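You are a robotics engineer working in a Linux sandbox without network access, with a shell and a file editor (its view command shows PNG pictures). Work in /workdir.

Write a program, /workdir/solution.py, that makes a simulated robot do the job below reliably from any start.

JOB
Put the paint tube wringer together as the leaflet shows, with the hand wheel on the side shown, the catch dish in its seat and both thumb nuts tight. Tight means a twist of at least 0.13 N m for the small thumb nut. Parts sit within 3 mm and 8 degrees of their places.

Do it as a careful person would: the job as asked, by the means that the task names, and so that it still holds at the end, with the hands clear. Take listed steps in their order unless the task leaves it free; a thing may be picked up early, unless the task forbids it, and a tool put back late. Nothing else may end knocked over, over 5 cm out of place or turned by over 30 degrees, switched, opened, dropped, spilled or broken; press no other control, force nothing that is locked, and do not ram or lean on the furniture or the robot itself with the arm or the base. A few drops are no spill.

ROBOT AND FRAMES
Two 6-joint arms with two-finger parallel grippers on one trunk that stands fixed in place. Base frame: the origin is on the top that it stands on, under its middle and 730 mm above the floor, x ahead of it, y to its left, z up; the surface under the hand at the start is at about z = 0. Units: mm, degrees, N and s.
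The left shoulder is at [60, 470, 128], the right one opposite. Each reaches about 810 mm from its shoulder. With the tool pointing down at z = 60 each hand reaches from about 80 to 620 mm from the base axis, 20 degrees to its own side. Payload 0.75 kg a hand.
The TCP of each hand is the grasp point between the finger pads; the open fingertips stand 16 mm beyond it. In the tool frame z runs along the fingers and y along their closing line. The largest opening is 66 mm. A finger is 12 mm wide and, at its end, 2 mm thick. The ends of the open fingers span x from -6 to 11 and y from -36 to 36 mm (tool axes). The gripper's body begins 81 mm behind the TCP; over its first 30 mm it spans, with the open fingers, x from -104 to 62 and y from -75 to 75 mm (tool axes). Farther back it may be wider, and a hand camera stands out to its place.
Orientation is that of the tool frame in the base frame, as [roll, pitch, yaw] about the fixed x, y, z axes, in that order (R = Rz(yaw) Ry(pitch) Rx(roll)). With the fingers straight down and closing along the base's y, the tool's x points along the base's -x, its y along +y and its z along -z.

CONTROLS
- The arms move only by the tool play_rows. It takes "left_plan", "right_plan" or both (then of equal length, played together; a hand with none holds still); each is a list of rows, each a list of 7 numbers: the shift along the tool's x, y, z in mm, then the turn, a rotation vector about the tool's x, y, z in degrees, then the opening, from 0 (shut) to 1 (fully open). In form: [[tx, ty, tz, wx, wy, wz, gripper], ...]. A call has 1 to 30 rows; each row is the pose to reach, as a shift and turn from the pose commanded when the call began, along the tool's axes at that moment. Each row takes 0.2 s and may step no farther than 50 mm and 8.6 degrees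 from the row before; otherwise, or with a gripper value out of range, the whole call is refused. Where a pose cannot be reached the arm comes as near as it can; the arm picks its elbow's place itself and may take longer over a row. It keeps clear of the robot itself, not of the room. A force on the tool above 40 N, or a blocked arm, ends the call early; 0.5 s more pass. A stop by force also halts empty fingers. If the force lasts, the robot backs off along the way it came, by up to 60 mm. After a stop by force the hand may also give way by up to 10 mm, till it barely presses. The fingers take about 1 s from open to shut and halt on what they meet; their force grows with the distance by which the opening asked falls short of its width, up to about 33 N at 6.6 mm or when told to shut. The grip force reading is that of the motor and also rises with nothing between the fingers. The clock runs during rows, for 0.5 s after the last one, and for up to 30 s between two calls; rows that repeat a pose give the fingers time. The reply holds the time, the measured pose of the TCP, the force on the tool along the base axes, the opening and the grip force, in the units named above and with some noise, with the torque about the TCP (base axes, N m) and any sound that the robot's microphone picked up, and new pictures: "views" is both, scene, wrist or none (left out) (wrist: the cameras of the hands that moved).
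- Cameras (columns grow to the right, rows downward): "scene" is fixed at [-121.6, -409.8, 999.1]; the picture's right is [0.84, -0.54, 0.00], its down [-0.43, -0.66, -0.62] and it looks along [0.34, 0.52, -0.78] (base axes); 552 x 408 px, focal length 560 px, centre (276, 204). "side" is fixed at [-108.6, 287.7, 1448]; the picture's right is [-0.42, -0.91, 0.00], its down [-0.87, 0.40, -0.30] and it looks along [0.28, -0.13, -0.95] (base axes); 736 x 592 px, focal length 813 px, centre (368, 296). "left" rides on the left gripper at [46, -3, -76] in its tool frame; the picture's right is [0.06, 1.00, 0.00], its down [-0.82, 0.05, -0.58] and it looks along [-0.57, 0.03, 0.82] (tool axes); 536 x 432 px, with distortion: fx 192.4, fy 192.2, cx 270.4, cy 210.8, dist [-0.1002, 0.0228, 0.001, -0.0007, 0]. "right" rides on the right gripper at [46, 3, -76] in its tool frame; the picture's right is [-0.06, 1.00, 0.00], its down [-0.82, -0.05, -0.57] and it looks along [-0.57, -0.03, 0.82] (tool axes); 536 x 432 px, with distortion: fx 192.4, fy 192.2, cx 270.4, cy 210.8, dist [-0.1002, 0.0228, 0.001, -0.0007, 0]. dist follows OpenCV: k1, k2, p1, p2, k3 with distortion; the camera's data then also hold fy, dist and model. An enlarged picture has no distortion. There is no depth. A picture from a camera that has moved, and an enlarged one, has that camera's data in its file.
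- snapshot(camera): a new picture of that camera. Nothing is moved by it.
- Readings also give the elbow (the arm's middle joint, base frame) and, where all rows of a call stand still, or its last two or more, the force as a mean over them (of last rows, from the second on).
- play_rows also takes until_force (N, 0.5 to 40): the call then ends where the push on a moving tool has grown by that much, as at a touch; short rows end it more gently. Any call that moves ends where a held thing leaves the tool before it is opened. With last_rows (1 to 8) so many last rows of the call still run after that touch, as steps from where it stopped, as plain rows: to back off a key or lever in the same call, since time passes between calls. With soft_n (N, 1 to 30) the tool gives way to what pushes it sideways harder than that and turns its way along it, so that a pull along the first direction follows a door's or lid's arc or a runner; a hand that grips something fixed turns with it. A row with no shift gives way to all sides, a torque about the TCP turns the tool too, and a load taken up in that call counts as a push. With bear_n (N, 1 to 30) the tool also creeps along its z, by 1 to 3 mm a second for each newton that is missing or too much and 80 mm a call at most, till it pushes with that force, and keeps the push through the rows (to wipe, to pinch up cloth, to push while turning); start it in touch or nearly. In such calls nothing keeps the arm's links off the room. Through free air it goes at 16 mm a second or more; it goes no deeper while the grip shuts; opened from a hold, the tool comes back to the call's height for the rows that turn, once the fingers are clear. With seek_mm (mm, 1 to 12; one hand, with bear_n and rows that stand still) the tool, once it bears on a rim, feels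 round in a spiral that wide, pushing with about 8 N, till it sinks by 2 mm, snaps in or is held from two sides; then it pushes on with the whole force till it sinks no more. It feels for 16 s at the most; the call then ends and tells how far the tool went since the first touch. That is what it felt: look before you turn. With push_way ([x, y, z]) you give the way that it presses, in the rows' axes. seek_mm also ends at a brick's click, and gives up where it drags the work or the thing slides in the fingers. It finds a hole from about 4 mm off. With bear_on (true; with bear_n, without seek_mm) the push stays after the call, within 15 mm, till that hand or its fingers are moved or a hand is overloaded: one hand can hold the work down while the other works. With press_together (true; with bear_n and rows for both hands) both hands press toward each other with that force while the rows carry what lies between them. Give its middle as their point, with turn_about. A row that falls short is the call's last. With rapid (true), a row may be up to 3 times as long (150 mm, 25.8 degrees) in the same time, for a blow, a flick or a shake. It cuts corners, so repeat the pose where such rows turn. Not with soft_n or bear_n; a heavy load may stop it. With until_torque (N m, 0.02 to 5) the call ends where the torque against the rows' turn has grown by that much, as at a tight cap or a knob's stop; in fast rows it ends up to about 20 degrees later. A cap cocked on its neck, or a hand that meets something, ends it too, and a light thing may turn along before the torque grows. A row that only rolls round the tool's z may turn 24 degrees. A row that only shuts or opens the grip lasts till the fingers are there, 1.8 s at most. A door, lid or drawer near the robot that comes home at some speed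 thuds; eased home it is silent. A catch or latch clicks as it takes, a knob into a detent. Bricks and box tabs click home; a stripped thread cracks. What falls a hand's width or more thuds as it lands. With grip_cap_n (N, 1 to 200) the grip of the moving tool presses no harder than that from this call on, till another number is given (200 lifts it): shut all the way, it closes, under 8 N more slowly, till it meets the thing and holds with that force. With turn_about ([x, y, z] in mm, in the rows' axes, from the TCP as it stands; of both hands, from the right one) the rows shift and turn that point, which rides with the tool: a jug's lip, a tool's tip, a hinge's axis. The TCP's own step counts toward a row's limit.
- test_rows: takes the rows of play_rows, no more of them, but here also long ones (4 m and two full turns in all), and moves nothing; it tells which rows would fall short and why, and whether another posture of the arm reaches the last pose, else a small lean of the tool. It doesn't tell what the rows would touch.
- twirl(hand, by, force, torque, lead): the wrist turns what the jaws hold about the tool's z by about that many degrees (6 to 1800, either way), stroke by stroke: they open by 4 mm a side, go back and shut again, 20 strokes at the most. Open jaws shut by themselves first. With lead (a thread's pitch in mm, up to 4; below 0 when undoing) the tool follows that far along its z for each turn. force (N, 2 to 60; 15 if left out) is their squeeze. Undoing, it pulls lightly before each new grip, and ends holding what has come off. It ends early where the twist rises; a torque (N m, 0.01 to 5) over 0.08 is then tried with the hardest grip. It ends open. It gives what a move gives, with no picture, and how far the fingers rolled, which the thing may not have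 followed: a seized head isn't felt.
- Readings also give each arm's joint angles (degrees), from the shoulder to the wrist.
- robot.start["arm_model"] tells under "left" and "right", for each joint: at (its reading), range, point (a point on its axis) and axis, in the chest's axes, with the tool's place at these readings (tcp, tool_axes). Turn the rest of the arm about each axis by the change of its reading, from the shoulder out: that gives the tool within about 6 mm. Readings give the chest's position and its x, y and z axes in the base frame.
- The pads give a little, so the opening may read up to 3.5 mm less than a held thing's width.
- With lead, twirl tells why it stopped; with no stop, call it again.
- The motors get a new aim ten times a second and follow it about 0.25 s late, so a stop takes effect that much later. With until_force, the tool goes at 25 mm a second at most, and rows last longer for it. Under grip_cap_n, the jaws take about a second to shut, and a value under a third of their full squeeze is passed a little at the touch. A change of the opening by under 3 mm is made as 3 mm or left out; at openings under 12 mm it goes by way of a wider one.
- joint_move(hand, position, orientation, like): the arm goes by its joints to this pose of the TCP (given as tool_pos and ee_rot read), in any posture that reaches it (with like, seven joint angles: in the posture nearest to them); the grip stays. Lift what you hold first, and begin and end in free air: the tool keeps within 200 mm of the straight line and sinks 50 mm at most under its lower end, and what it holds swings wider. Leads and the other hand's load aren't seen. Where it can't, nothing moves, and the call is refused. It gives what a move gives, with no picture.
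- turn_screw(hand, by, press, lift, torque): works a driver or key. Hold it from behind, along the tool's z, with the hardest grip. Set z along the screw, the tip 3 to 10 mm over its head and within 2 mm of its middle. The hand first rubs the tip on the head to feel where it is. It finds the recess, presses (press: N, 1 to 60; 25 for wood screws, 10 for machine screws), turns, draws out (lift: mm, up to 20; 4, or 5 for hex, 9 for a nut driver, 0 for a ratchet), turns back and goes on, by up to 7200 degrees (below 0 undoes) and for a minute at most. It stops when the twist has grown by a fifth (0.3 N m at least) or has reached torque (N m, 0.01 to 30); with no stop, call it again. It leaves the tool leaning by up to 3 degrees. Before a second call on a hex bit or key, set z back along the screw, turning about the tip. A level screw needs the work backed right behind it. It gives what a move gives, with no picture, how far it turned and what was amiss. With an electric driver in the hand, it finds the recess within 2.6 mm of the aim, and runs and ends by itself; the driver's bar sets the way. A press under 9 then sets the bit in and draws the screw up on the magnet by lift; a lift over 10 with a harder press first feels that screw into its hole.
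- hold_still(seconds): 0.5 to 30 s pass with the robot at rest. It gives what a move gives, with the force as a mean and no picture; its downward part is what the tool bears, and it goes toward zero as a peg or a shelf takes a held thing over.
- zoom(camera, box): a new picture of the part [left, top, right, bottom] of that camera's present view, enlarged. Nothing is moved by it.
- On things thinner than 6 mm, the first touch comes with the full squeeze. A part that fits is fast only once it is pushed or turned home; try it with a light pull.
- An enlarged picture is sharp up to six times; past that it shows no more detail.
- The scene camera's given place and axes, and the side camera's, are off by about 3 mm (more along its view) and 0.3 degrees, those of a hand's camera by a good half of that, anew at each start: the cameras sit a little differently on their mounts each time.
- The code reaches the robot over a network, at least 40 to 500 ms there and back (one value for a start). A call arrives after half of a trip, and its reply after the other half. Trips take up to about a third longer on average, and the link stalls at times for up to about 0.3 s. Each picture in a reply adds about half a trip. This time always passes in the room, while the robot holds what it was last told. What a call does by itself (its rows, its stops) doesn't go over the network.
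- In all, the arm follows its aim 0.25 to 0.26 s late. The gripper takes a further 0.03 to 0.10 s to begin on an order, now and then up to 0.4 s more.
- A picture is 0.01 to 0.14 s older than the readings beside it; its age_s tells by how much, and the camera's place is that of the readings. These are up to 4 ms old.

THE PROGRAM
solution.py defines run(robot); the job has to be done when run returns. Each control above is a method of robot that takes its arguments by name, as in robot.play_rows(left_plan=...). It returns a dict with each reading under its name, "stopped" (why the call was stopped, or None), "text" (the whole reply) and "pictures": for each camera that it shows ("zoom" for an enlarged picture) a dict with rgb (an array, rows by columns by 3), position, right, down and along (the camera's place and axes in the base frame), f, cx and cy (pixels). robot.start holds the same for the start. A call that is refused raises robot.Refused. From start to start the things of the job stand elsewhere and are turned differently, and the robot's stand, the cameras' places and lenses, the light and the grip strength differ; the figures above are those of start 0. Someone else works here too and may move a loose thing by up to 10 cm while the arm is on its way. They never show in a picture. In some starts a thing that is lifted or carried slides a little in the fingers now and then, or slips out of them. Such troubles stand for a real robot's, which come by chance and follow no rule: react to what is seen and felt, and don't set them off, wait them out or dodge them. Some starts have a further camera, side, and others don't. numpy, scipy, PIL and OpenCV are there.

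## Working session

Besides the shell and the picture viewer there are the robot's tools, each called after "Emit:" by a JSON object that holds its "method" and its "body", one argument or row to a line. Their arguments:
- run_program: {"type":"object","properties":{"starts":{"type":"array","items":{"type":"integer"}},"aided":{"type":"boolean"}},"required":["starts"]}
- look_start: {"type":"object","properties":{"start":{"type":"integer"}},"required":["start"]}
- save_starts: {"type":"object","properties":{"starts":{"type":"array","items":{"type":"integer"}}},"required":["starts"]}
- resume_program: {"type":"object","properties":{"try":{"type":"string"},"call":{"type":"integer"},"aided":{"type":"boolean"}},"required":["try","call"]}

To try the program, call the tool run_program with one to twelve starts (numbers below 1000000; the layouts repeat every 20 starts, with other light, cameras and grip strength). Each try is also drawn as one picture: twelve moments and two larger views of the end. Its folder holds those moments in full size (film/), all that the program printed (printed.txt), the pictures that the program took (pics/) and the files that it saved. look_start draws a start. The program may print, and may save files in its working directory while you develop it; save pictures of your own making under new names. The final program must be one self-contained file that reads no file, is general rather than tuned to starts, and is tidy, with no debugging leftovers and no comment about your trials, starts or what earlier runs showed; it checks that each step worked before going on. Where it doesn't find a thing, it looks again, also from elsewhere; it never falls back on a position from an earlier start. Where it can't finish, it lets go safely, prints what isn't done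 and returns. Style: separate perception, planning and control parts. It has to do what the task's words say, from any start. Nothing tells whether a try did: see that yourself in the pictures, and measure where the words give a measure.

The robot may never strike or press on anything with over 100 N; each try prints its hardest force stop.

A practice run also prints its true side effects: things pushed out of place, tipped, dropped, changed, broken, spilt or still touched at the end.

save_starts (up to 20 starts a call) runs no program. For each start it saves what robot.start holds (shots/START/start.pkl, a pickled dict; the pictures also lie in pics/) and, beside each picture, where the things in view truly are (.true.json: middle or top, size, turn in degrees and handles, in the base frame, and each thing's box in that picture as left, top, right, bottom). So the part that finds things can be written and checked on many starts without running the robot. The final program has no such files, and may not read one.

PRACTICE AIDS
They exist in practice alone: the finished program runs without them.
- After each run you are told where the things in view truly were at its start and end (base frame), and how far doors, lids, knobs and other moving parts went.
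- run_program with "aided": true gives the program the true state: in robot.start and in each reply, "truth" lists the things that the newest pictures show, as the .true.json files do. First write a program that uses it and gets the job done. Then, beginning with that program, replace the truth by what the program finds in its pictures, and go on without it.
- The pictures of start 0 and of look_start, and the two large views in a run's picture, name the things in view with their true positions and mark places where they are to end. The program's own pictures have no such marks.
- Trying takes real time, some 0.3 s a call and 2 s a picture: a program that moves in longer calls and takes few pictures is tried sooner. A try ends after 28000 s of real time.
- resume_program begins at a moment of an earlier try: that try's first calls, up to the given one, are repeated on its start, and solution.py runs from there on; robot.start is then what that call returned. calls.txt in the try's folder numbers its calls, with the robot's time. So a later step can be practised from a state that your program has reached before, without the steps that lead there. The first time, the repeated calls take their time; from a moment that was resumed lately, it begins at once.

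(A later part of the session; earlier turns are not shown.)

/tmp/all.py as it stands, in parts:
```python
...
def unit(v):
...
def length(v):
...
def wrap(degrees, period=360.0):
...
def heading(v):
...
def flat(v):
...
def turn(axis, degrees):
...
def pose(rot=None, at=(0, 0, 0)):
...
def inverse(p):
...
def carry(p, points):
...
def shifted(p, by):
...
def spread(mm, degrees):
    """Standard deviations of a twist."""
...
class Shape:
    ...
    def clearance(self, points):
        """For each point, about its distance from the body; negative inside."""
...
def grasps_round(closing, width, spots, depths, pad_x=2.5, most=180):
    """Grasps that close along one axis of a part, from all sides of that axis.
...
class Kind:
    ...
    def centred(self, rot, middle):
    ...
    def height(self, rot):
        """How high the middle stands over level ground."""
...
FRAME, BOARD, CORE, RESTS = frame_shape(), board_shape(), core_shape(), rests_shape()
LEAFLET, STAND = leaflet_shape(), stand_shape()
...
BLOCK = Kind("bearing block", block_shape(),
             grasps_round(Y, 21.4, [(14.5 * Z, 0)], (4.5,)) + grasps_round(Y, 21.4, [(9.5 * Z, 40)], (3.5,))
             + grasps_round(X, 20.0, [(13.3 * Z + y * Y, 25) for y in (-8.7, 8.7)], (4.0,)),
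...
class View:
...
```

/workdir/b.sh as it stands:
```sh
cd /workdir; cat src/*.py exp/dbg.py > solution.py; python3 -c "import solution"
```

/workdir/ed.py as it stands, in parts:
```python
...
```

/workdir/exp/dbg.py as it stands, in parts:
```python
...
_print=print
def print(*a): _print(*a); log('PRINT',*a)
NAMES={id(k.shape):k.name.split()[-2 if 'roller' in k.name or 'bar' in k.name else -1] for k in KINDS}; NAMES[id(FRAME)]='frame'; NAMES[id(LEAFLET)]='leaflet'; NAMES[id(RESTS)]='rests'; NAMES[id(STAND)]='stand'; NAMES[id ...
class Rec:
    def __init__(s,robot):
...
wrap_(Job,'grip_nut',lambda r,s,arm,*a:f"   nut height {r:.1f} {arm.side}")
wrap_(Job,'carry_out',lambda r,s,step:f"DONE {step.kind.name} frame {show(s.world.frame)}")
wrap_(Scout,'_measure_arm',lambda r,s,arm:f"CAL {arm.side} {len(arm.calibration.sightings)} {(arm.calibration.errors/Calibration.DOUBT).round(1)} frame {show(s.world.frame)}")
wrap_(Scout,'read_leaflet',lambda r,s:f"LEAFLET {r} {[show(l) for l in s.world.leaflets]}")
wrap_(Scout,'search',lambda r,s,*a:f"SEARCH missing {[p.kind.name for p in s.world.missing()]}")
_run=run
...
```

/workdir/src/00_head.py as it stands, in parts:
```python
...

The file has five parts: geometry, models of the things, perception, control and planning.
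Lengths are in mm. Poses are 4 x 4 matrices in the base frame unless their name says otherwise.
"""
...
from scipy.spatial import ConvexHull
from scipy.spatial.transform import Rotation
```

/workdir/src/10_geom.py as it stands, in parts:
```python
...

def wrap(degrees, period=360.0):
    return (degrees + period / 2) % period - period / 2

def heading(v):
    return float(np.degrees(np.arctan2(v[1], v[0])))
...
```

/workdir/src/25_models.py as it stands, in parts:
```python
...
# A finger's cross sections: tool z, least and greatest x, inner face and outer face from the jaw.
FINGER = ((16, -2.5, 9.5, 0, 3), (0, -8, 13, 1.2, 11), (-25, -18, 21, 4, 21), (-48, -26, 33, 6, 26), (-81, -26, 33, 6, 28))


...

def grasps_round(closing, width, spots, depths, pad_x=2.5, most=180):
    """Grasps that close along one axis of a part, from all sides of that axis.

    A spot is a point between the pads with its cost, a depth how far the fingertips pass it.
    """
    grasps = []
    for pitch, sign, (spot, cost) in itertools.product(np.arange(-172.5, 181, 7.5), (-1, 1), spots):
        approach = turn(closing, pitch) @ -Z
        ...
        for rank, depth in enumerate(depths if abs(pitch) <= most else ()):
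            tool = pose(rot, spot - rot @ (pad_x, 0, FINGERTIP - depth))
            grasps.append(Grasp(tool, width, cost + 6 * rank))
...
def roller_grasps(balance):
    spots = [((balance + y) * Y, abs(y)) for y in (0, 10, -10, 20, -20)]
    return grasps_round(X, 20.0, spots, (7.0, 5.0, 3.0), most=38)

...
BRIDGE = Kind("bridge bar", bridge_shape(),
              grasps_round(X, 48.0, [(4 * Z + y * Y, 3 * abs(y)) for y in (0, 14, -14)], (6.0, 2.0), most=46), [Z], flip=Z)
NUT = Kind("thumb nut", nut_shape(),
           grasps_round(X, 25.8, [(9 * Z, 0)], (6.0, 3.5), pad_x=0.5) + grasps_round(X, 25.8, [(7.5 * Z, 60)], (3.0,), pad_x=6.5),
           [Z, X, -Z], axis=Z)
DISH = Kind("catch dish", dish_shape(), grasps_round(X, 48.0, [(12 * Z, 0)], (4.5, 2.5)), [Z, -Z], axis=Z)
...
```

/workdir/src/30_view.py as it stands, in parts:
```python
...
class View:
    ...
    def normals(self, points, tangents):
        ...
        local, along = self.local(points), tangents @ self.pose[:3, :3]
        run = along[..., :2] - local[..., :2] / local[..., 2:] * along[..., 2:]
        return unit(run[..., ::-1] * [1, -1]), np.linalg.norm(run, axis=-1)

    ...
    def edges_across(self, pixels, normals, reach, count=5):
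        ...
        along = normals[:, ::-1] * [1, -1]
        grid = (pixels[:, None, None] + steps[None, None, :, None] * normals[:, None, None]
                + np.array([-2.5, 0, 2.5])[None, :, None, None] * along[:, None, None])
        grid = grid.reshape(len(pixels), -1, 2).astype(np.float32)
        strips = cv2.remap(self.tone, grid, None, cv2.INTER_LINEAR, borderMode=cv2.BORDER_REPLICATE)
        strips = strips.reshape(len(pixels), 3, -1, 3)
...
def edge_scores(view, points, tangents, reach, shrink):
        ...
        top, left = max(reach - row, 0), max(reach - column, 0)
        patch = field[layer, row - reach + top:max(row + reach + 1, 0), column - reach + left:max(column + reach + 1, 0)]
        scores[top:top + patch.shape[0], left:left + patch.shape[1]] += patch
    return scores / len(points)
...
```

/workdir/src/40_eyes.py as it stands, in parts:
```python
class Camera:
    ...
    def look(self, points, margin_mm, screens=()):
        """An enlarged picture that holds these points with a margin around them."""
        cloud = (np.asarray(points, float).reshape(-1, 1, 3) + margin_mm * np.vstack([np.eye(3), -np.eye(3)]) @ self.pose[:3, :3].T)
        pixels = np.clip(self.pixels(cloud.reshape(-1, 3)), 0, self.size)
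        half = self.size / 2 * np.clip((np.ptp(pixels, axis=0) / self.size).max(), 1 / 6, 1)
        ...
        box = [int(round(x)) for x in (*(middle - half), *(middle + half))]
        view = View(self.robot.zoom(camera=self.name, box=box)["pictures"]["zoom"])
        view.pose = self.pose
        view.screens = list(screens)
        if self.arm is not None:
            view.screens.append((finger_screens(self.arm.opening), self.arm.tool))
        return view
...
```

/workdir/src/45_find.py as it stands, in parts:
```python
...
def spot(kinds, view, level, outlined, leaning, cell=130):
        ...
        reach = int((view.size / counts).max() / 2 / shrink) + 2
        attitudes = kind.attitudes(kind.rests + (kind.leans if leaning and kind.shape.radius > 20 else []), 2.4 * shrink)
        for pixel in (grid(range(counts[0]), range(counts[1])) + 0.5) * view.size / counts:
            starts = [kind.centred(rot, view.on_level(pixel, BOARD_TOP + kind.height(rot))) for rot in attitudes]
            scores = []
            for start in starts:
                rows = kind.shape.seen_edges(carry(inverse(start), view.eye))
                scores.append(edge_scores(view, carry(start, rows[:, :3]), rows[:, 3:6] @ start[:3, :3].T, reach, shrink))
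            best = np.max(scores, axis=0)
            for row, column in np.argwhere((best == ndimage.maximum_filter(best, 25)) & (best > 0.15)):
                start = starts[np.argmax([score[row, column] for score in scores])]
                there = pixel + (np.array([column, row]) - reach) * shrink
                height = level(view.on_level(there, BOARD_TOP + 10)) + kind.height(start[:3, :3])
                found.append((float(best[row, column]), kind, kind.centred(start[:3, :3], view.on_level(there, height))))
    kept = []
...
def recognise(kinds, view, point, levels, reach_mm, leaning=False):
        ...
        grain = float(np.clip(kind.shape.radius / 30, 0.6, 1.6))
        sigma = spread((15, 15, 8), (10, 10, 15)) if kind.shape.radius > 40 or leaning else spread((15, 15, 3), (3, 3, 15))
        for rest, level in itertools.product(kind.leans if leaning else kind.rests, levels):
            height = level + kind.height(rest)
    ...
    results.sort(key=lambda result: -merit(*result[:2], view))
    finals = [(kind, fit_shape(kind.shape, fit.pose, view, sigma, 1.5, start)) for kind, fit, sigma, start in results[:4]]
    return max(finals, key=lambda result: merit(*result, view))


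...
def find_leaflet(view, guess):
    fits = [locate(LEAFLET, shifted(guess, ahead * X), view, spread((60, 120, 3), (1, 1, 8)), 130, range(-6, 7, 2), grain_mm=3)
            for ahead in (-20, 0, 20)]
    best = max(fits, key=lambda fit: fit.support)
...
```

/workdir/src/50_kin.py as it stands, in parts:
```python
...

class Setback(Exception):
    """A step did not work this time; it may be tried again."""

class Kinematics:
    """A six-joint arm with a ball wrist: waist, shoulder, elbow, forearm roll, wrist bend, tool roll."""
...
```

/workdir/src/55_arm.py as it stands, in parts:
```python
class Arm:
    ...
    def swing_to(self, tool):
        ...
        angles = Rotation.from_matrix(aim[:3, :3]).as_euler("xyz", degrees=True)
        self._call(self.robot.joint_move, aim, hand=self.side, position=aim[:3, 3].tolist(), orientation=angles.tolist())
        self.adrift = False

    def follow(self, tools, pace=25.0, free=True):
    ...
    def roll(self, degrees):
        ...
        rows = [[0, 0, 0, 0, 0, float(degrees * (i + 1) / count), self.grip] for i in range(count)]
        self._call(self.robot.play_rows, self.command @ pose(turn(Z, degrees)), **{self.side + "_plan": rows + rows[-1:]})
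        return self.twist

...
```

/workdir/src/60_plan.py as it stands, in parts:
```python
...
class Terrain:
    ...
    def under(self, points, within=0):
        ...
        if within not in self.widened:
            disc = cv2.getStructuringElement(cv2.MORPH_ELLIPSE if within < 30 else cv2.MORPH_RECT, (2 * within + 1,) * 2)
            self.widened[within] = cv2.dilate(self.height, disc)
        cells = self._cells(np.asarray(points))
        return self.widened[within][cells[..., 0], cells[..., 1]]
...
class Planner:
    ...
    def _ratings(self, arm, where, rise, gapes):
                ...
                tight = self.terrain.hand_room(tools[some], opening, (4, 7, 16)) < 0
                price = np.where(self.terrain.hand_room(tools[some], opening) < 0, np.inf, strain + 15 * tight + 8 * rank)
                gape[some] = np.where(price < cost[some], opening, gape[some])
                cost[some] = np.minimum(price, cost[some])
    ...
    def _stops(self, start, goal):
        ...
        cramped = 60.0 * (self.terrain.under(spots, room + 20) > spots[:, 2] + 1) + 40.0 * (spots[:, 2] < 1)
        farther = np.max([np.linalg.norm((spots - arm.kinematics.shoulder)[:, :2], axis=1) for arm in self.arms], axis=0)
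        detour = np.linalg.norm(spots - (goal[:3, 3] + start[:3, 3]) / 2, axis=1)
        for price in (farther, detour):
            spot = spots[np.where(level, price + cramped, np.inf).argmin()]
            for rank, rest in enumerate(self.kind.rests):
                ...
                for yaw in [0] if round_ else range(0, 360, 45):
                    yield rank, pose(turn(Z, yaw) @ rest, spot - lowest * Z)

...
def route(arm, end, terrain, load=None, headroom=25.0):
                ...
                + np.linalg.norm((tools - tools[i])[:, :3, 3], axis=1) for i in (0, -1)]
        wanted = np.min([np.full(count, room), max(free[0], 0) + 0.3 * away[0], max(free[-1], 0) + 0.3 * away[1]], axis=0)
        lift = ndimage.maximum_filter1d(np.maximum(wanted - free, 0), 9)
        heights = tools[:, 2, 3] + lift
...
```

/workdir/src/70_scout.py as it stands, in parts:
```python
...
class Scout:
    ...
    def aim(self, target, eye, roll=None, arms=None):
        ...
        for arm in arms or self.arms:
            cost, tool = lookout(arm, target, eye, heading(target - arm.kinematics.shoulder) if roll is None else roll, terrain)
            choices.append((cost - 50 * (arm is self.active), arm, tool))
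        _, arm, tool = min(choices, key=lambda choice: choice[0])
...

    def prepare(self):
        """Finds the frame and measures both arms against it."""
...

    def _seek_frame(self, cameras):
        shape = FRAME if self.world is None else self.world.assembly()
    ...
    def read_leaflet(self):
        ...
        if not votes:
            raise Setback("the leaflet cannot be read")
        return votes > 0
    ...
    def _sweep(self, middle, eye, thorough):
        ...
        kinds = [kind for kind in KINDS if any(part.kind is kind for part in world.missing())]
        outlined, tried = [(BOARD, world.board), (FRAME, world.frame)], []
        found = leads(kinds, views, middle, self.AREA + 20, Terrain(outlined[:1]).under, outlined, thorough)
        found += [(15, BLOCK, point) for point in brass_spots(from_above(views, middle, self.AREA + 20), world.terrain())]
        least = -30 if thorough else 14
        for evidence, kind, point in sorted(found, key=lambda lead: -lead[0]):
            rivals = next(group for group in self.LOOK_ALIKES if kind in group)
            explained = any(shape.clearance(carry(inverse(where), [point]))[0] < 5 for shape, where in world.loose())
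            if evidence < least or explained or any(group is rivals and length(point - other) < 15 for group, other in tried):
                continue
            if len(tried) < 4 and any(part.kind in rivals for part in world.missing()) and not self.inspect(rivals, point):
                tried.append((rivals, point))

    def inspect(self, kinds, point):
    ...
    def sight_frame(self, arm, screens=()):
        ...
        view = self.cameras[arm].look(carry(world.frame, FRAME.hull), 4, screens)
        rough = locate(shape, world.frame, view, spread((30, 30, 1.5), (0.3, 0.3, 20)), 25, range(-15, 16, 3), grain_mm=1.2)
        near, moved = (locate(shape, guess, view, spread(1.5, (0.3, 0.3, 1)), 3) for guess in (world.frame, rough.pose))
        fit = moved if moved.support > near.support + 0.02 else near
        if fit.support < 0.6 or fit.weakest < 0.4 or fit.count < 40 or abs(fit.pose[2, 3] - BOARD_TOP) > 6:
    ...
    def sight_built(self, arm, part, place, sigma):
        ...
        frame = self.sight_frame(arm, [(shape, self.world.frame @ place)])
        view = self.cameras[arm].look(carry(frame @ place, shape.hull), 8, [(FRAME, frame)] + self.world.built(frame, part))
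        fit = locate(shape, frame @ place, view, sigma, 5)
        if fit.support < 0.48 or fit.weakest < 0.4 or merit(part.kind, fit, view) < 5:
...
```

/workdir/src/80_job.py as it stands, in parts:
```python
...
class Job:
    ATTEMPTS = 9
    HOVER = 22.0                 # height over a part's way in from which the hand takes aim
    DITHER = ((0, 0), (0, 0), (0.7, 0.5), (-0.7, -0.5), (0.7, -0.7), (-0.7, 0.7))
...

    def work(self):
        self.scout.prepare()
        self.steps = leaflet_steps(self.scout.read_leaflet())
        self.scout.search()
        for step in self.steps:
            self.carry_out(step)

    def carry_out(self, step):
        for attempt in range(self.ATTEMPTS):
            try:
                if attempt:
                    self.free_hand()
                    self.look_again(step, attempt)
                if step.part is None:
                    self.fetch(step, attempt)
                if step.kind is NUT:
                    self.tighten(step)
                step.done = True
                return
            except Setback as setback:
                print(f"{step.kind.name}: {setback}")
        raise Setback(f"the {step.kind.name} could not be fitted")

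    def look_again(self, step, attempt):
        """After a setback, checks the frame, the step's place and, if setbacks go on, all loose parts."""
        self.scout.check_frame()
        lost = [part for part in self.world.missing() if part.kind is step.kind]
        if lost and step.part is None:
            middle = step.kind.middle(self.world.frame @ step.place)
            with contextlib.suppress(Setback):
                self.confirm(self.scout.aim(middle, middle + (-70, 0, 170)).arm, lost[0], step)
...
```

```bash
cd /workdir && cp -r src /workdir/src_before_tidy && python3 - <<'E'
from ed import sub,cut
cut('10','def wrap(','def heading','')
# models
sub('25','''FINGER = ((16, -2.5, 9.5, 0, 3), (0, -8, 13, 1.2, 11), (-25, -18, 21, 4, 21), (-48, -26, 33, 6, 26), (-81, -26, 33, 6, 28))''',
'''FINGER = ((16, -2.5, 9.5, 0, 3), (0, -8, 13, 1.2, 11), (-25, -18, 21, 4, 21), (-48, -26, 33, 6, 26),
          (-81, -26, 33, 6, 28))''')
sub('25','''def grasps_round(closing, width, spots, depths''','''def grasps_round(closing, width, holds, depths''')
sub('25','A spot is a point between','A hold is a point between')
sub('25','(spot, cost) in itertools.product(np.arange(-172.5, 181, 7.5), (-1, 1), spots)','(point, cost) in itertools.product(np.arange(-172.5, 181, 7.5), (-1, 1), holds)')
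sub('25','pose(rot, spot - rot @','pose(rot, point - rot @')
sub('25','''    spots = [((balance + y) * Y, abs(y)) for y in (0, 10, -10, 20, -20)]
    return grasps_round(X, 20.0, spots,''','''    holds = [((balance + y) * Y, abs(y)) for y in (0, 10, -10, 20, -20)]
    return grasps_round(X, 20.0, holds,''')
sub('25','''(6.0, 2.0), most=46), [Z], flip=Z)''','''(6.0, 2.0), most=46),
              [Z], flip=Z)''')
sub('25','''pad_x=0.5) + grasps_round(X, 25.8''','''pad_x=0.5)
           + grasps_round(X, 25.8''')
# view
sub('30','''        run = along[..., :2] - local[..., :2] / local[..., 2:] * along[..., 2:]
        return unit(run[..., ::-1] * [1, -1]), np.linalg.norm(run, axis=-1)''','''        course = along[..., :2] - local[..., :2] / local[..., 2:] * along[..., 2:]
        return unit(course[..., ::-1] * [1, -1]), np.linalg.norm(course, axis=-1)''')
sub('30','''        grid = (pixels[:, None, None] + steps[None, None, :, None] * normals[:, None, None]
                + np.array([-2.5, 0, 2.5])[None, :, None, None] * along[:, None, None])
        grid = grid.reshape(len(pixels), -1, 2).astype(np.float32)
        strips = cv2.remap(self.tone, grid, None,''','''        mesh = (pixels[:, None, None] + steps[None, None, :, None] * normals[:, None, None]
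                + np.array([-2.5, 0, 2.5])[None, :, None, None] * along[:, None, None])
        mesh = mesh.reshape(len(pixels), -1, 2).astype(np.float32)
        strips = cv2.remap(self.tone, mesh, None,''')
sub('30','''        patch = field[layer, row - reach + top:max(row + reach + 1, 0), column - reach + left:max(column + reach + 1, 0)]
''','''        bottom, right = max(row + reach + 1, 0), max(column + reach + 1, 0)
        patch = field[layer, row - reach + top:bottom, column - reach + left:right]
''')
sub('40','''        cloud = (np.asarray(points, float).reshape(-1, 1, 3) + margin_mm * np.vstack([np.eye(3), -np.eye(3)]) @ self.pose[:3, :3].T)
''','''        margins = margin_mm * np.vstack([np.eye(3), -np.eye(3)]) @ self.pose[:3, :3].T
        cloud = np.asarray(points, float).reshape(-1, 1, 3) + margins
''')
sub('40','''        view = View(self.robot.zoom(camera=self.name, box=box)["pictures"]["zoom"])
''','''        try:
            view = View(self.robot.zoom(camera=self.name, box=box)["pictures"]["zoom"])
        except self.robot.Refused as refusal:
            raise Setback(f"the {self.name} camera gave no picture: {refusal}") from None
''')
cut('50','class Setback','class Kinematics','')
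sub('00','''from scipy.spatial.transform import Rotation
''','''from scipy.spatial.transform import Rotation


class Setback(Exception):
    """A step did not work this time; it may be tried again."""
''')
sub('00','''The file has five parts: geometry, models of the things, perception, control and planning.
''','''The parts of this file are geometry, models of the things, perception, control, planning, and
last the job, which puts them to work.
''')
# find
sub('45','''        attitudes = kind.attitudes(kind.rests + (kind.leans if leaning and kind.shape.radius > 20 else []), 2.4 * shrink)
''','''        rests = kind.rests + (kind.leans if leaning and kind.shape.radius > 20 else [])
        attitudes = kind.attitudes(rests, 2.4 * shrink)
''')
sub('45','''                scores.append(edge_scores(view, carry(start, rows[:, :3]), rows[:, 3:6] @ start[:3, :3].T, reach, shrink))
''','''                points, tangents = carry(start, rows[:, :3]), rows[:, 3:6] @ start[:3, :3].T
                scores.append(edge_scores(view, points, tangents, reach, shrink))
''')
sub('45','''                start = starts[np.argmax([score[row, column] for score in scores])]
''','''                rot = attitudes[np.argmax([score[row, column] for score in scores])]
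''')
sub('45','''+ kind.height(start[:3, :3])
                found.append((float(best[row, column]), kind, kind.centred(start[:3, :3], view.on_level(there, height))))''','''+ kind.height(rot)
                found.append((float(best[row, column]), kind, kind.centred(rot, view.on_level(there, height))))''')
sub('45','''        sigma = spread((15, 15, 8), (10, 10, 15)) if kind.shape.radius > 40 or leaning else spread((15, 15, 3), (3, 3, 15))
''','''        may_slope = leaning or kind.shape.radius > 40
        sigma = spread((15, 15, 8), (10, 10, 15)) if may_slope else spread((15, 15, 3), (3, 3, 15))
''')
sub('45','''    finals = [(kind, fit_shape(kind.shape, fit.pose, view, sigma, 1.5, start)) for kind, fit, sigma, start in results[:4]]
''','''    finals = [(kind, fit_shape(kind.shape, fit.pose, view, sigma, 1.5, start))
              for kind, fit, sigma, start in results[:4]]
''')
sub('45','''    fits = [locate(LEAFLET, shifted(guess, ahead * X), view, spread((60, 120, 3), (1, 1, 8)), 130, range(-6, 7, 2), grain_mm=3)
''','''    """Fits the leaflet's printed grid near a guess."""
    sigma = spread((60, 120, 3), (1, 1, 8))
    fits = [locate(LEAFLET, shifted(guess, ahead * X), view, sigma, 130, range(-6, 7, 2), grain_mm=3)
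''')
# arm
sub('55','''        self._call(self.robot.joint_move, aim, hand=self.side, position=aim[:3, 3].tolist(), orientation=angles.tolist())
''','''        self._call(self.robot.joint_move, aim,
                   hand=self.side, position=aim[:3, 3].tolist(), orientation=angles.tolist())
''')
sub('55','''        self._call(self.robot.play_rows, self.command @ pose(turn(Z, degrees)), **{self.side + "_plan": rows + rows[-1:]})
''','''        rolled = self.command @ pose(turn(Z, degrees))
        self._call(self.robot.play_rows, rolled, **{self.side + "_plan": rows + rows[-1:]})
''')
# plan
sub('60','''            disc = cv2.getStructuringElement(cv2.MORPH_ELLIPSE if within < 30 else cv2.MORPH_RECT, (2 * within + 1,) * 2)
            self.widened[within] = cv2.dilate(self.height, disc)
''','''            form = cv2.MORPH_ELLIPSE if within < 30 else cv2.MORPH_RECT
            self.widened[within] = cv2.dilate(self.height, cv2.getStructuringElement(form, (2 * within + 1,) * 2))
''')
sub('60','''                price = np.where(self.terrain.hand_room(tools[some], opening) < 0, np.inf, strain + 15 * tight + 8 * rank)
''','''                blocked = self.terrain.hand_room(tools[some], opening) < 0
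                price = np.where(blocked, np.inf, strain + 15 * tight + 8 * rank)
''')
sub('60','''        farther = np.max([np.linalg.norm((spots - arm.kinematics.shoulder)[:, :2], axis=1) for arm in self.arms], axis=0)
''','''        shoulders = [arm.kinematics.shoulder for arm in self.arms]
        farther = np.max([np.linalg.norm((spots - shoulder)[:, :2], axis=1) for shoulder in shoulders], axis=0)
''')
sub('60','''            spot = spots[np.where''','''            point = spots[np.where''')
sub('60','''@ rest, spot - lowest * Z)''','''@ rest, point - lowest * Z)''')
sub('60','''        wanted = np.min([np.full(count, room), max(free[0], 0) + 0.3 * away[0], max(free[-1], 0) + 0.3 * away[1]], axis=0)
''','''        wanted = np.minimum(room, np.minimum(max(free[0], 0) + 0.3 * away[0], max(free[-1], 0) + 0.3 * away[1]))
''')
# scout
sub('70','''            cost, tool = lookout(arm, target, eye, heading(target - arm.kinematics.shoulder) if roll is None else roll, terrain)
''','''            wrist = heading(target - arm.kinematics.shoulder) if roll is None else roll
            cost, tool = lookout(arm, target, eye, wrist, terrain)
''')
sub('70','''        outlined, tried = [(BOARD, world.board), (FRAME, world.frame)], []
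        found = leads(kinds, views, middle, self.AREA + 20, Terrain(outlined[:1]).under, outlined, thorough)
        found += [(15, BLOCK, point) for point in brass_spots(from_above(views, middle, self.AREA + 20), world.terrain())]
        least = -30 if thorough else 14
        for evidence, kind, point in sorted(found, key=lambda lead: -lead[0]):
            rivals = next(group for group in self.LOOK_ALIKES if kind in group)
            explained = any(shape.clearance(carry(inverse(where), [point]))[0] < 5 for shape, where in world.loose())
            if evidence < least or explained or any(group is rivals and length(point - other) < 15 for group, other in tried):
                continue
            if len(tried) < 4 and any(part.kind in rivals for part in world.missing()) and not self.inspect(rivals, point):
                tried.append((rivals, point))
''','''        outlined, half = [(BOARD, world.board), (FRAME, world.frame)], self.AREA + 20
        found = leads(kinds, views, middle, half, Terrain(outlined[:1]).under, outlined, thorough)
        found += [(15, BLOCK, point) for point in brass_spots(from_above(views, middle, half), world.terrain())]
        self._follow([lead for lead in found if lead[0] >= (-30 if thorough else 14)])

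    def _follow(self, found):
        """Inspects the leads, the best first, till a few have come to nothing."""
        world, in_vain = self.world, []
        for _, kind, point in sorted(found, key=lambda lead: -lead[0]):
            rivals = next(group for group in self.LOOK_ALIKES if kind in group)
            wanted = any(part.kind in rivals for part in world.missing())
            explained = any(shape.clearance(carry(inverse(where), [point]))[0] < 5 for shape, where in world.loose())
            tried = any(group is rivals and length(point - other) < 15 for group, other in in_vain)
            if wanted and not explained and not tried and len(in_vain) < 4 and not self.inspect(rivals, point):
                in_vain.append((rivals, point))
''')
sub('70','''        rough = locate(shape, world.frame, view, spread((30, 30, 1.5), (0.3, 0.3, 20)), 25, range(-15, 16, 3), grain_mm=1.2)
        near, moved = (locate(shape, guess, view, spread(1.5, (0.3, 0.3, 1)), 3) for guess in (world.frame, rough.pose))
''','''        loosely, closely = spread((30, 30, 1.5), (0.3, 0.3, 20)), spread(1.5, (0.3, 0.3, 1))
        rough = locate(shape, world.frame, view, loosely, 25, range(-15, 16, 3), grain_mm=1.2)
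        near, moved = (locate(shape, guess, view, closely, 3) for guess in (world.frame, rough.pose))
''')
sub('70','''        view = self.cameras[arm].look(carry(frame @ place, shape.hull), 8, [(FRAME, frame)] + self.world.built(frame, part))
''','''        screens = [(FRAME, frame)] + self.world.built(frame, part)
        view = self.cameras[arm].look(carry(frame @ place, shape.hull), 8, screens)
''')
cut('70','    def prepare(self):','    def _seek_frame','''    def find_workplace(self):
        """Finds the frame, moving the arms out of the cameras' way if need be, and parks both hands."""
        frame = self._seek_frame(self.fixed_cameras)
        for ahead, aside in ((300, 450), (400, 520), (230, 250), (300, 450)):
            for arm in self.arms:
                arm.swing_to(self.parking(arm, ahead, aside))
            if frame is None:
                frame = self._seek_frame(self.fixed_cameras + (list(self.cameras.values()) if aside < 300 else []))
            if frame is not None and ahead == 300:
                self.world = World(frame)
                return
        raise Setback("it is nowhere to be seen")

    def measure_arms(self):
        """Measures both arms against the frame."""
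        for arm in self.arms:
            if not arm.calibration.sightings:
                self._measure_fingers(arm)
            self._measure_arm(arm)
        self.world.stand = pose(None, flat(np.mean([arm.calibration.offset for arm in self.arms], axis=0)))

''')
sub('70','"the leaflet cannot be read"','"it cannot be read"')
cut('80','    def work(self):','    def look_again','''    def work(self):
        scout = self.scout
        self.persist("frame", lambda _: scout.find_workplace())
        self.persist("arms", lambda _: scout.measure_arms())
        self.steps = leaflet_steps(self.persist("leaflet", lambda _: scout.read_leaflet()))
        self.persist("parts", lambda attempt: scout.search(attempt=attempt))
        for step in self.steps:
            self.persist(step.kind.name, functools.partial(self.carry_out, step), self.ATTEMPTS)

    def persist(self, subject, action, attempts=3):
        """Calls action(attempt) till it works, freeing the hand after each setback."""
        for attempt in range(attempts):
            try:
                if attempt:
                    self.free_hand()
                return action(attempt)
            except self.MISHAPS as mishap:
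                print(f"{subject}: {mishap}")
        raise Setback(f"too many setbacks with the {subject}")

    def carry_out(self, step, attempt):
        if attempt:
            self.look_again(step, attempt)
        if step.part is None:
            self.fetch(step, attempt)
        if step.kind is NUT:
            self.tighten(step)
        step.done = True

''')
sub('80','''    ATTEMPTS = 9
''','''    MISHAPS = (Setback, ValueError, IndexError, cv2.error)      # the last three from fits to an empty view
    ATTEMPTS = 9                 # for each step of the leaflet
''')
sub('80','''            except Setback as setback:
                print(f"Clearing the hands: {setback}")''','''            except self.MISHAPS as mishap:
                print(f"Clearing the hands: {mishap}")''')
sub('exp/dbg.py',"wrap_(Job,'carry_out',lambda r,s,step:","wrap_(Job,'carry_out',lambda r,s,step,a:")
sub('exp/dbg.py',"def print(*a): _print(*a); log('PRINT',*a)","""def print(*a):
    _print(*a); log('PRINT',*a)
    if sys.exc_info()[0] not in (None,Setback): log('PRINT',traceback.format_exc())""")
E
awk 'length>120 {print FILENAME": "FNR": "length}' src/*.py; sh b.sh; cat dev.py | head -30; cat t25.py | head -40; cat summ.py
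```

```text
import glob, pickle, sys, time, json, os
_src=''
for _f in sorted(glob.glob('/workdir/src/*.py')):
    exec(compile(open(_f).read(),_f,'exec'))
from mont import mont
np.set_printoptions(precision=2,suppress=True,linewidth=170)
def draw(view,items,up=1,crop=None):
    im=cv2.resize(view.rgb,None,fx=up,fy=up,interpolation=cv2.INTER_CUBIC)
    for k,(shape,where) in enumerate(items):
        p,t=view.model_edges(shape,where)
        for u in (view.project(p)+0.5)*up-0.5:
            cv2.circle(im,(int(round(u[0]*16)),int(round(u[1]*16))),14,[(255,0,255),(0,255,255),(255,255,0),(0,80,255)][k%4],-1,cv2.LINE_AA,4)
    return im
def show(p):
    return f"{p[:3,3].round(2)} {Rotation.from_matrix(p[:3,:3]).as_euler('xyz',degrees=True).round(2)}"
def tw(t): return f"{t[:3].round(2)} {np.degrees(t[3:]).round(2)}"
def bundle(make,dims,obs,free,iters=6,reach=5,sig=spread(5,5)):
    """obs: list of [view,pose]; fits dims and poses"""
    for it in range(iters):
        sh=make(**dims); alts=[make(**{**dims,k:dims[k]+1e-4}) for k in free]
        n=len(free); N=n+6*len(obs); H=np.zeros((N,N)); g=np.zeros(N); H[:n,:n]+=np.eye(n)*3
        res=[]
        for i,o in enumerate(obs):
            v,w=o[:2]
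            eye=carry(inverse(w),v.eye); rows=sh.edges(eye)
            m=EdgeMatch(v,sh,w,reach)
            idx=np.argmin(np.linalg.norm(m.points[:,None]-rows[None,:,:3],axis=2),axis=1)
            J,r,wt=m.equations(w,max(1.0,reach*0.5*(1-it/(iters-1.5))))
            D=np.stack([np.sum(((a.edges(eye)[idx,:3]-rows[idx,:3])/1e-4@w[:3,:3].T)*J[:,:3],1) if len(a.edges(eye))==len(rows) else 0*r for a in alts],1)
            A=np.zeros((len(r),N)); A[:,:n]=D; A[:,n+6*i:n+6*i+6]=J
# regression on recorded views: refit from perturbed recorded poses; recognise on inspect views
from dev import *
rng=np.random.default_rng(0); res={}
for d in ['021_start68','024_start95','024_start99']:
    for n,r in runrecs(d).items():
        fs=[f for f in r['fits'] if f[0] in KIND or f[0]=='frame']
        if not fs: continue
        f=max(fs,key=lambda f:f[3]); t=rng.normal(size=6)*spread(.5,1.2)
        if f[3]<.6: continue
        v=getview(d,n); sh=SHAPES[f[0]]
        if r['tag']=='inspect':
            k=KIND[f[0]]; p=k.middle(f[2]); kinds=next(g for g in Scout.LOOK_ALIKES if k in g)
            kk,ff=recognise(kinds,v,p,sorted({12,round(float(carry(f[2],sh.hull)[:,2].min())/6)*6}),15); dev_=kk.miss(ff.pose,f[2])
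        else:
            ff=fit_shape(sh,nudged(f[2],t),v,spread(3,4),2.4); dev_=KIND[f[0]].miss(ff.pose,f[2]) if f[0] in KIND else gap(ff.pose,f[2])
        res.setdefault((r['tag'],f[0]),[]).append((f[3],ff.support,*dev_))
for k,v in sorted(res.items()): v=np.array(v); print(k,len(v),v[:,:2].mean(0),np.median(v[:,2:],0),v[:,2:].max(0))
import sys,glob,re,numpy as np
PL={'hand wheel roller':[(0,-9,36)],'plain roller':[(0,0,56)],'bearing block':[(0,45,69.5),(0,-45,69.5)],'bridge bar':[(0,0,84)],'small thumb nut':[(16,45,95),(-16,-45,95)],'catch dish':[(-57,0,28.3)]}
for d in sorted(sum([glob.glob(f'runs/{a}*') for a in sys.argv[1:]],[])):
    try: L=open(d+'/log.txt').read().split('\n')
    except: print(d,'no log'); continue
    out=''
    for l in L:
        if ' TRUTH ' in l:
            T=eval(l.split('TRUTH')[1]); F=[t for t in T if 'frame' in t[0]]
            if F:
                a=np.radians(F[0][2]+90); R=np.array([[np.cos(a),-np.sin(a),0],[np.sin(a),np.cos(a),0],[0,0,1]]); o=np.array(F[0][1])*[1,1,0]+R@[25.9,0,0]
                out=f"frame {F[0][1][:2]} {F[0][2]+90:.0f} err "+' '.join(f"{t[0].split()[-2][:2]}{min(np.linalg.norm(R.T@(np.array(t[1])-o)-p) for p in PL[t[0]]):.1f}" for t in T if t[0] in PL)
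    print('#',d[5:],L[-2].strip(),out)
    last=None;k=0
    for l in L:
        if 'PRINT' in l or ' ! ' in l or 'Traceback' in l or 'Error' in l:
            if 'is together' in l or (' ! ' in l and 'stopped in row' in l): continue
            k+=1
            if k<9 or 'Not done' in l: print('     ',l[:170])
```

```bash
cd /workdir && cat t30.py && timeout 500 python3 t30.py 2>&1 | tail -30
```

```text
from dev import *
s=pickle.load(open('shots/7/start.pkl','rb'))
class R: start=s
sc=Scout(R)
for k,y,p,up in ((2,55,(300,-100,0),3),(2,55,(430,380,0),3),(5,55,(300,-100,0),1),(5,55,(300,-100,0),2),(5,55,(150,-100,0),1)):
  for yaw in (0,100):
    w=World(pose(None,(360,y,12))); w.leaflets=[pose(None,(500,y,0))]; steps=leaflet_steps(True); st=steps[k]; part=w.parts[k]; K=st.kind; t=time.time()
    for j in range(k): w.parts[j].place=steps[j].place
    rot=turn(Z,yaw)@K.rests[up]; part.pose=K.centred(rot,np.array(p)+Z*(w.terrain().under(np.array(p))+K.height(rot))); o=[]
    try:
        for n in range(5):
            m=Planner(sc.arms,w.terrain(part),st.kind).next_move(part.pose,w.frame@shifted(st.place,st.proud*Z),st.entry+22); part.pose=m.end
            o.append(f"{m.arm.side[0]}{m.cost:.0f}t{angle_between(m.tool[:3,2],-Z):.0f}"+("!" if m.final else f"{m.end[2,:3].round(1)}"))
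            if m.final: break
    except Setback as e: o.append('FAIL')
    print(K.name,p,up,yaw,*o,f"{time.time()-t:.0f}s")
bearing block (300, -100, 0) 3 0 r1113t45[-1. -0.  0.] r148t38[0. 0. 1.] r17t15! 4s
bearing block (300, -100, 0) 3 100 r1113t45[-1. -0.  0.] r148t38[0. 0. 1.] r17t15! 4s
bearing block (430, 380, 0) 3 0 l1111t45[-1. -0.  0.] l119t0[-0.7 -0.   0.7] l28t21! 4s
bearing block (430, 380, 0) 3 100 l1112t45[-1. -0.  0.] l119t0[-0.7 -0.   0.7] l28t21! 4s
thumb nut (300, -100, 0) 1 0 r71t45! 1s
thumb nut (300, -100, 0) 1 100 r73t45! 1s
thumb nut (300, -100, 0) 2 0 l435t52[-0.  1.  0.] r85t39! 3s
thumb nut (300, -100, 0) 2 100 l435t53[-0.  1.  0.] r85t39! 3s
thumb nut (150, -100, 0) 1 0 r133t0[-0.  1.  0.] r80t46! 3s
thumb nut (150, -100, 0) 1 100 r82t45! 1s
```

```bash
cd /workdir && cat > exp/u1.py <<'E'

# practice only: begin with a nut and a block lying upside down
def turn_over(job,kind,index):
    w=job.world; part=[p for p in w.parts if p.kind is kind][0]
    for up in index:
        pl=Planner(job.scout.arms,w.terrain(part),kind)
        takings={a:pl._taking(a,part.pose) for a in pl.arms}
        stops=[s for r,s in pl._stops(part.pose,part.pose) if r==up]
        best=min(stops,key=lambda s:pl._best(takings,{a:pl._leaving(a,s,35) for a in pl.arms}).cost)
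        old=Planner.next_move
        Planner.next_move=lambda s,start,goal,rise: s._best({a:s._taking(a,start) for a in s.arms},{a:s._leaving(a,best,35) for a in s.arms})
        try:
            m=job.take(part,job.steps[0]); log('MESS',kind.name,up,m.cost,show(m.end)); job.set_down(m.end)
        finally: Planner.next_move=old
_co=Job.carry_out; MESSED=set()
def co(s,step,attempt):
    if step.kind in (NUT,BLOCK) and step.kind not in MESSED:
        MESSED.add(step.kind)
        turn_over(s,step.kind,(1,2) if step.kind is NUT else (1,3))
        for p in s.world.parts:
            if p.kind is step.kind: p.lose()
    return _co(s,step,attempt)
Job.carry_out=co
E
cat src/*.py exp/dbg.py exp/u1.py > solution.py && python3 -c "import solution"
```

```text
(no output)
```

Emit:
{"method": "run_program", "body": {
  "starts": [90,93,101,105],
  "aided": true
}}

```text
start 90: the program crashed; ended at 211 s after 67 calls; force stops 0; side effects: none; picture: runs/028_start90/film.png
truly, at the start (base frame, mm): hand wheel roller middle [223.0, 146.0, 22.0], turned -175.0 degrees; plain roller middle [384.0, 160.0, 30.0], turned -90.0 degrees; bearing block middle [329.0, 203.0, 22.0], turned -159.0 degrees; bearing block middle [214.0, 61.0, 22.0], turned -138.0 degrees; bridge bar middle [385.0, -240.0, 26.0], turned -90.0 degrees; catch dish middle [336.0, -388.0, 21.0], turned 92.0 degrees; small thumb nut middle [213.0, -128.0, 19.0], turned -58.0 degrees; small thumb nut middle [206.0, -358.0, 19.0], turned -28.0 degrees; wringer frame middle [334.0, -45.0, 56.0], turned -90.0 degrees; tube wringer board middle [340.0, -45.0, 15.0], turned -90.0 degrees; tube wringer leaflet middle [610.0, -111.0, 133.0], turned -88.0 degrees
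truly, at the end (base frame, mm): hand wheel roller middle [223.0, 146.0, 22.0], turned -175.0 degrees; plain roller middle [384.0, 160.0, 30.0], turned -90.0 degrees; bearing block middle [329.0, 203.0, 22.0], turned -159.0 degrees; bearing block middle [214.0, 61.0, 22.0], turned -138.0 degrees; bridge bar middle [385.0, -240.0, 26.0], turned -90.0 degrees; catch dish middle [336.0, -388.0, 21.0], turned 92.0 degrees; small thumb nut middle [213.0, -128.0, 19.0], turned -58.0 degrees; small thumb nut middle [206.0, -358.0, 19.0], turned -28.0 degrees; wringer frame middle [334.0, -45.0, 56.0], turned -90.0 degrees; tube wringer board middle [340.0, -45.0, 15.0], turned -90.0 degrees; tube wringer leaflet middle [610.0, -111.0, 133.0], turned -88.0 degrees
CRASH TypeError("<lambda>() got an unexpected keyword argument 'attempt'")

start 93: the program crashed; ended at 157 s after 64 calls; force stops 0; side effects: none; picture: runs/028_start93/film.png
truly, at the start (base frame, mm): hand wheel roller middle [180.0, 352.0, 18.0], turned 2.0 degrees; plain roller middle [384.0, 310.0, 30.0], turned -90.0 degrees; bearing block middle [233.0, 279.0, 22.0], turned -98.0 degrees; bearing block middle [452.0, 388.0, 22.0], turned 116.0 degrees; bridge bar middle [385.0, -90.0, 26.0], turned -90.0 degrees; catch dish middle [216.0, 142.0, 21.0], turned 66.0 degrees; small thumb nut middle [262.0, -145.0, 19.0], turned 12.0 degrees; small thumb nut middle [263.0, -269.0, 19.0], turned 145.0 degrees; wringer frame middle [334.0, 105.0, 56.0], turned -90.0 degrees; tube wringer board middle [340.0, 105.0, 15.0], turned -90.0 degrees; tube wringer leaflet middle [611.0, 84.0, 133.0], turned -89.0 degrees
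truly, at the end (base frame, mm): hand wheel roller middle [180.0, 352.0, 18.0], turned 2.0 degrees; plain roller middle [384.0, 310.0, 30.0], turned -90.0 degrees; bearing block middle [233.0, 279.0, 22.0], turned -98.0 degrees; bearing block middle [452.0, 388.0, 22.0], turned 116.0 degrees; bridge bar middle [385.0, -90.0, 26.0], turned -90.0 degrees; catch dish middle [216.0, 142.0, 21.0], turned 66.0 degrees; small thumb nut middle [262.0, -145.0, 19.0], turned 12.0 degrees; small thumb nut middle [263.0, -269.0, 19.0], turned 145.0 degrees; wringer frame middle [334.0, 105.0, 56.0], turned -90.0 degrees; tube wringer board middle [340.0, 105.0, 15.0], turned -90.0 degrees
CRASH TypeError("<lambda>() got an unexpected keyword argument 'attempt'")

start 101: the program crashed; ended at 160 s after 66 calls; force stops 0; side effects: none; picture: runs/028_start101/film.png
truly, at the start (base frame, mm): hand wheel roller middle [205.0, 138.0, 25.0], turned 91.0 degrees; plain roller middle [385.0, 160.0, 30.0], turned -90.0 degrees; bearing block middle [455.0, 177.0, 22.0], turned 120.0 degrees; bearing block middle [286.0, 261.0, 22.0], turned -119.0 degrees; bridge bar middle [385.0, -240.0, 26.0], turned -90.0 degrees; catch dish middle [231.0, -336.0, 21.0], turned -172.0 degrees; small thumb nut middle [265.0, -209.0, 19.0], turned -23.0 degrees; small thumb nut middle [238.0, -407.0, 19.0], turned -161.0 degrees; wringer frame middle [334.0, -45.0, 56.0], turned -90.0 degrees; tube wringer board middle [340.0, -45.0, 15.0], turned -90.0 degrees; tube wringer leaflet middle [603.0, -21.0, 133.0], turned -92.0 degrees
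truly, at the end (base frame, mm): hand wheel roller middle [205.0, 138.0, 25.0], turned 91.0 degrees; plain roller middle [385.0, 160.0, 30.0], turned -90.0 degrees; bearing block middle [455.0, 177.0, 22.0], turned 120.0 degrees; bearing block middle [286.0, 261.0, 22.0], turned -119.0 degrees; bridge bar middle [385.0, -240.0, 26.0], turned -90.0 degrees; catch dish middle [231.0, -336.0, 21.0], turned -172.0 degrees; small thumb nut middle [265.0, -209.0, 19.0], turned -23.0 degrees; small thumb nut middle [238.0, -407.0, 19.0], turned -161.0 degrees; wringer frame middle [334.0, -45.0, 56.0], turned -90.0 degrees; tube wringer board middle [340.0, -45.0, 15.0], turned -90.0 degrees; tube wringer leaflet middle [603.0, -21.0, 133.0], turned -92.0 degrees
CRASH TypeError("<lambda>() got an unexpected keyword argument 'attempt'")

start 105: the program crashed; ended at 192 s after 74 calls; force stops 0; side effects: none; picture: runs/028_start105/film.png
truly, at the start (base frame, mm): hand wheel roller middle [320.0, 257.0, 25.0], turned -94.0 degrees; plain roller middle [384.0, 310.0, 30.0], turned -90.0 degrees; bearing block middle [252.0, 217.0, 22.0], turned 123.0 degrees; bearing block middle [477.0, 380.0, 22.0], turned -145.0 degrees; bridge bar middle [385.0, -90.0, 26.0], turned -90.0 degrees; catch dish middle [281.0, -49.0, 21.0], turned -105.0 degrees; small thumb nut middle [280.0, -286.0, 19.0], turned -40.0 degrees; small thumb nut middle [296.0, -158.0, 19.0], turned 38.0 degrees; wringer frame middle [334.0, 105.0, 56.0], turned -90.0 degrees; tube wringer board middle [340.0, 105.0, 15.0], turned -90.0 degrees; tube wringer leaflet middle [617.0, 113.0, 133.0], turned -90.0 degrees
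truly, at the end (base frame, mm): hand wheel roller middle [320.0, 257.0, 25.0], turned -94.0 degrees; plain roller middle [384.0, 310.0, 30.0], turned -90.0 degrees; bearing block middle [252.0, 217.0, 22.0], turned 123.0 degrees; bearing block middle [477.0, 380.0, 22.0], turned -145.0 degrees; bridge bar middle [385.0, -90.0, 26.0], turned -90.0 degrees; catch dish middle [281.0, -49.0, 21.0], turned -105.0 degrees; small thumb nut middle [280.0, -286.0, 19.0], turned -40.0 degrees; small thumb nut middle [296.0, -158.0, 19.0], turned 38.0 degrees; wringer frame middle [334.0, 105.0, 56.0], turned -90.0 degrees; tube wringer board middle [340.0, 105.0, 15.0], turned -90.0 degrees; tube wringer leaflet middle [617.0, 113.0, 133.0], turned -90.0 degrees
CRASH TypeError("<lambda>() got an unexpected keyword argument 'attempt'")
```

```bash
cd /workdir && python3 - <<'E'
from ed import sub
sub('exp/dbg.py',"wrap_(Scout,'search',lambda r,s,*a:","wrap_(Scout,'search',lambda r,s,*a,**k:")
E
cat src/*.py exp/dbg.py exp/u1.py > solution.py && python3 - <<'E'
# dry check of the mess-up planner
import pickle,solution as S,numpy as np
s=pickle.load(open('shots/1/start.pkl','rb'))
class R: start=s
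j=S.Job(R); w=j.scout.world=S.World(S.pose(None,(360,-45,12)))
w.parts[2].pose=S.pose(S.turn(S.Z,30),(286,261,12)); w.parts[5].pose=S.pose(None,(265,-209,12))
def take(part,step):
    j.p=part; return S.Planner(j.scout.arms,w.terrain(part),part.kind).next_move(part.pose,None,0)
def sd(where): j.p.pose=where
j.take=take; j.set_down=sd
S.turn_over(j,S.NUT,(1,2)); S.turn_over(j,S.BLOCK,(1,3))
print(open('log.txt').read())
E
```

```text
   0     0 MESS thumb nut 1 78.65330726589579 [ 260.  -210.    24.8] [90.  0. -0.]
   0     0 MESS thumb nut 2 inf [230.   0.  26.] [180.   0.   0.]
   0     0 MESS bearing block 1 72.98891316290441 [240. 260.  22.] [45. 90.  0.]
   0     0 MESS bearing block 3 inf [110.    0.   19.4] [180.   0.   0.]
```

```bash
cd /workdir && python3 - <<'E'
from ed import sub
sub('exp/u1.py',"""        best=min(stops,key=lambda s:pl._best(takings,{a:pl._leaving(a,s,35) for a in pl.arms}).cost)
""","""        def onward(s):
            if up!=1: return 0
            t={a:pl._taking(a,s) for a in pl.arms}; h=12+kind.shape.hull[:,2].max()
            return min(pl._best(t,{a:pl._leaving(a,pose(turn(Z,y)@turn(X,180),flat(s[:3,3])+h*Z),35) for a in pl.arms}).cost for y in ((0,) if kind is NUT else (0,45,90,135)))
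        best=min(stops,key=lambda s:onward(s)+pl._best(takings,{a:pl._leaving(a,s,35) for a in pl.arms}).cost)
""")
E
cat src/*.py exp/dbg.py exp/u1.py > solution.py && python3 - <<'E'
import pickle,solution as S,numpy as np
s=pickle.load(open('shots/1/start.pkl','rb'))
class R: start=s
j=S.Job(R); w=j.scout.world=S.World(S.pose(None,(360,-45,12)))
w.parts[2].pose=S.pose(S.turn(S.Z,30),(286,261,12)); w.parts[5].pose=S.pose(None,(265,-209,12))
def take(part,step):
    j.p=part; return S.Planner(j.scout.arms,w.terrain(part),part.kind).next_move(part.pose,None,0)
def sd(where): j.p.pose=where
j.take=take; j.set_down=sd
S.turn_over(j,S.NUT,(1,2)); S.turn_over(j,S.BLOCK,(1,3))
print(open('log.txt').read())
E
```

```text
   0     0 MESS thumb nut 1 78.83657736633083 [ 260.  -210.    24.8] [90.  0. 45.]
   0     0 MESS thumb nut 2 131.84152738504307 [230.   0.  26.] [180.   0. -60.]
   0     0 MESS bearing block 1 73.52802140014504 [240. 260.  22.] [90. 90.  0.]
   0     0 MESS bearing block 3 112.5727941182862 [240.  260.   31.4] [180.   0.  45.]
```

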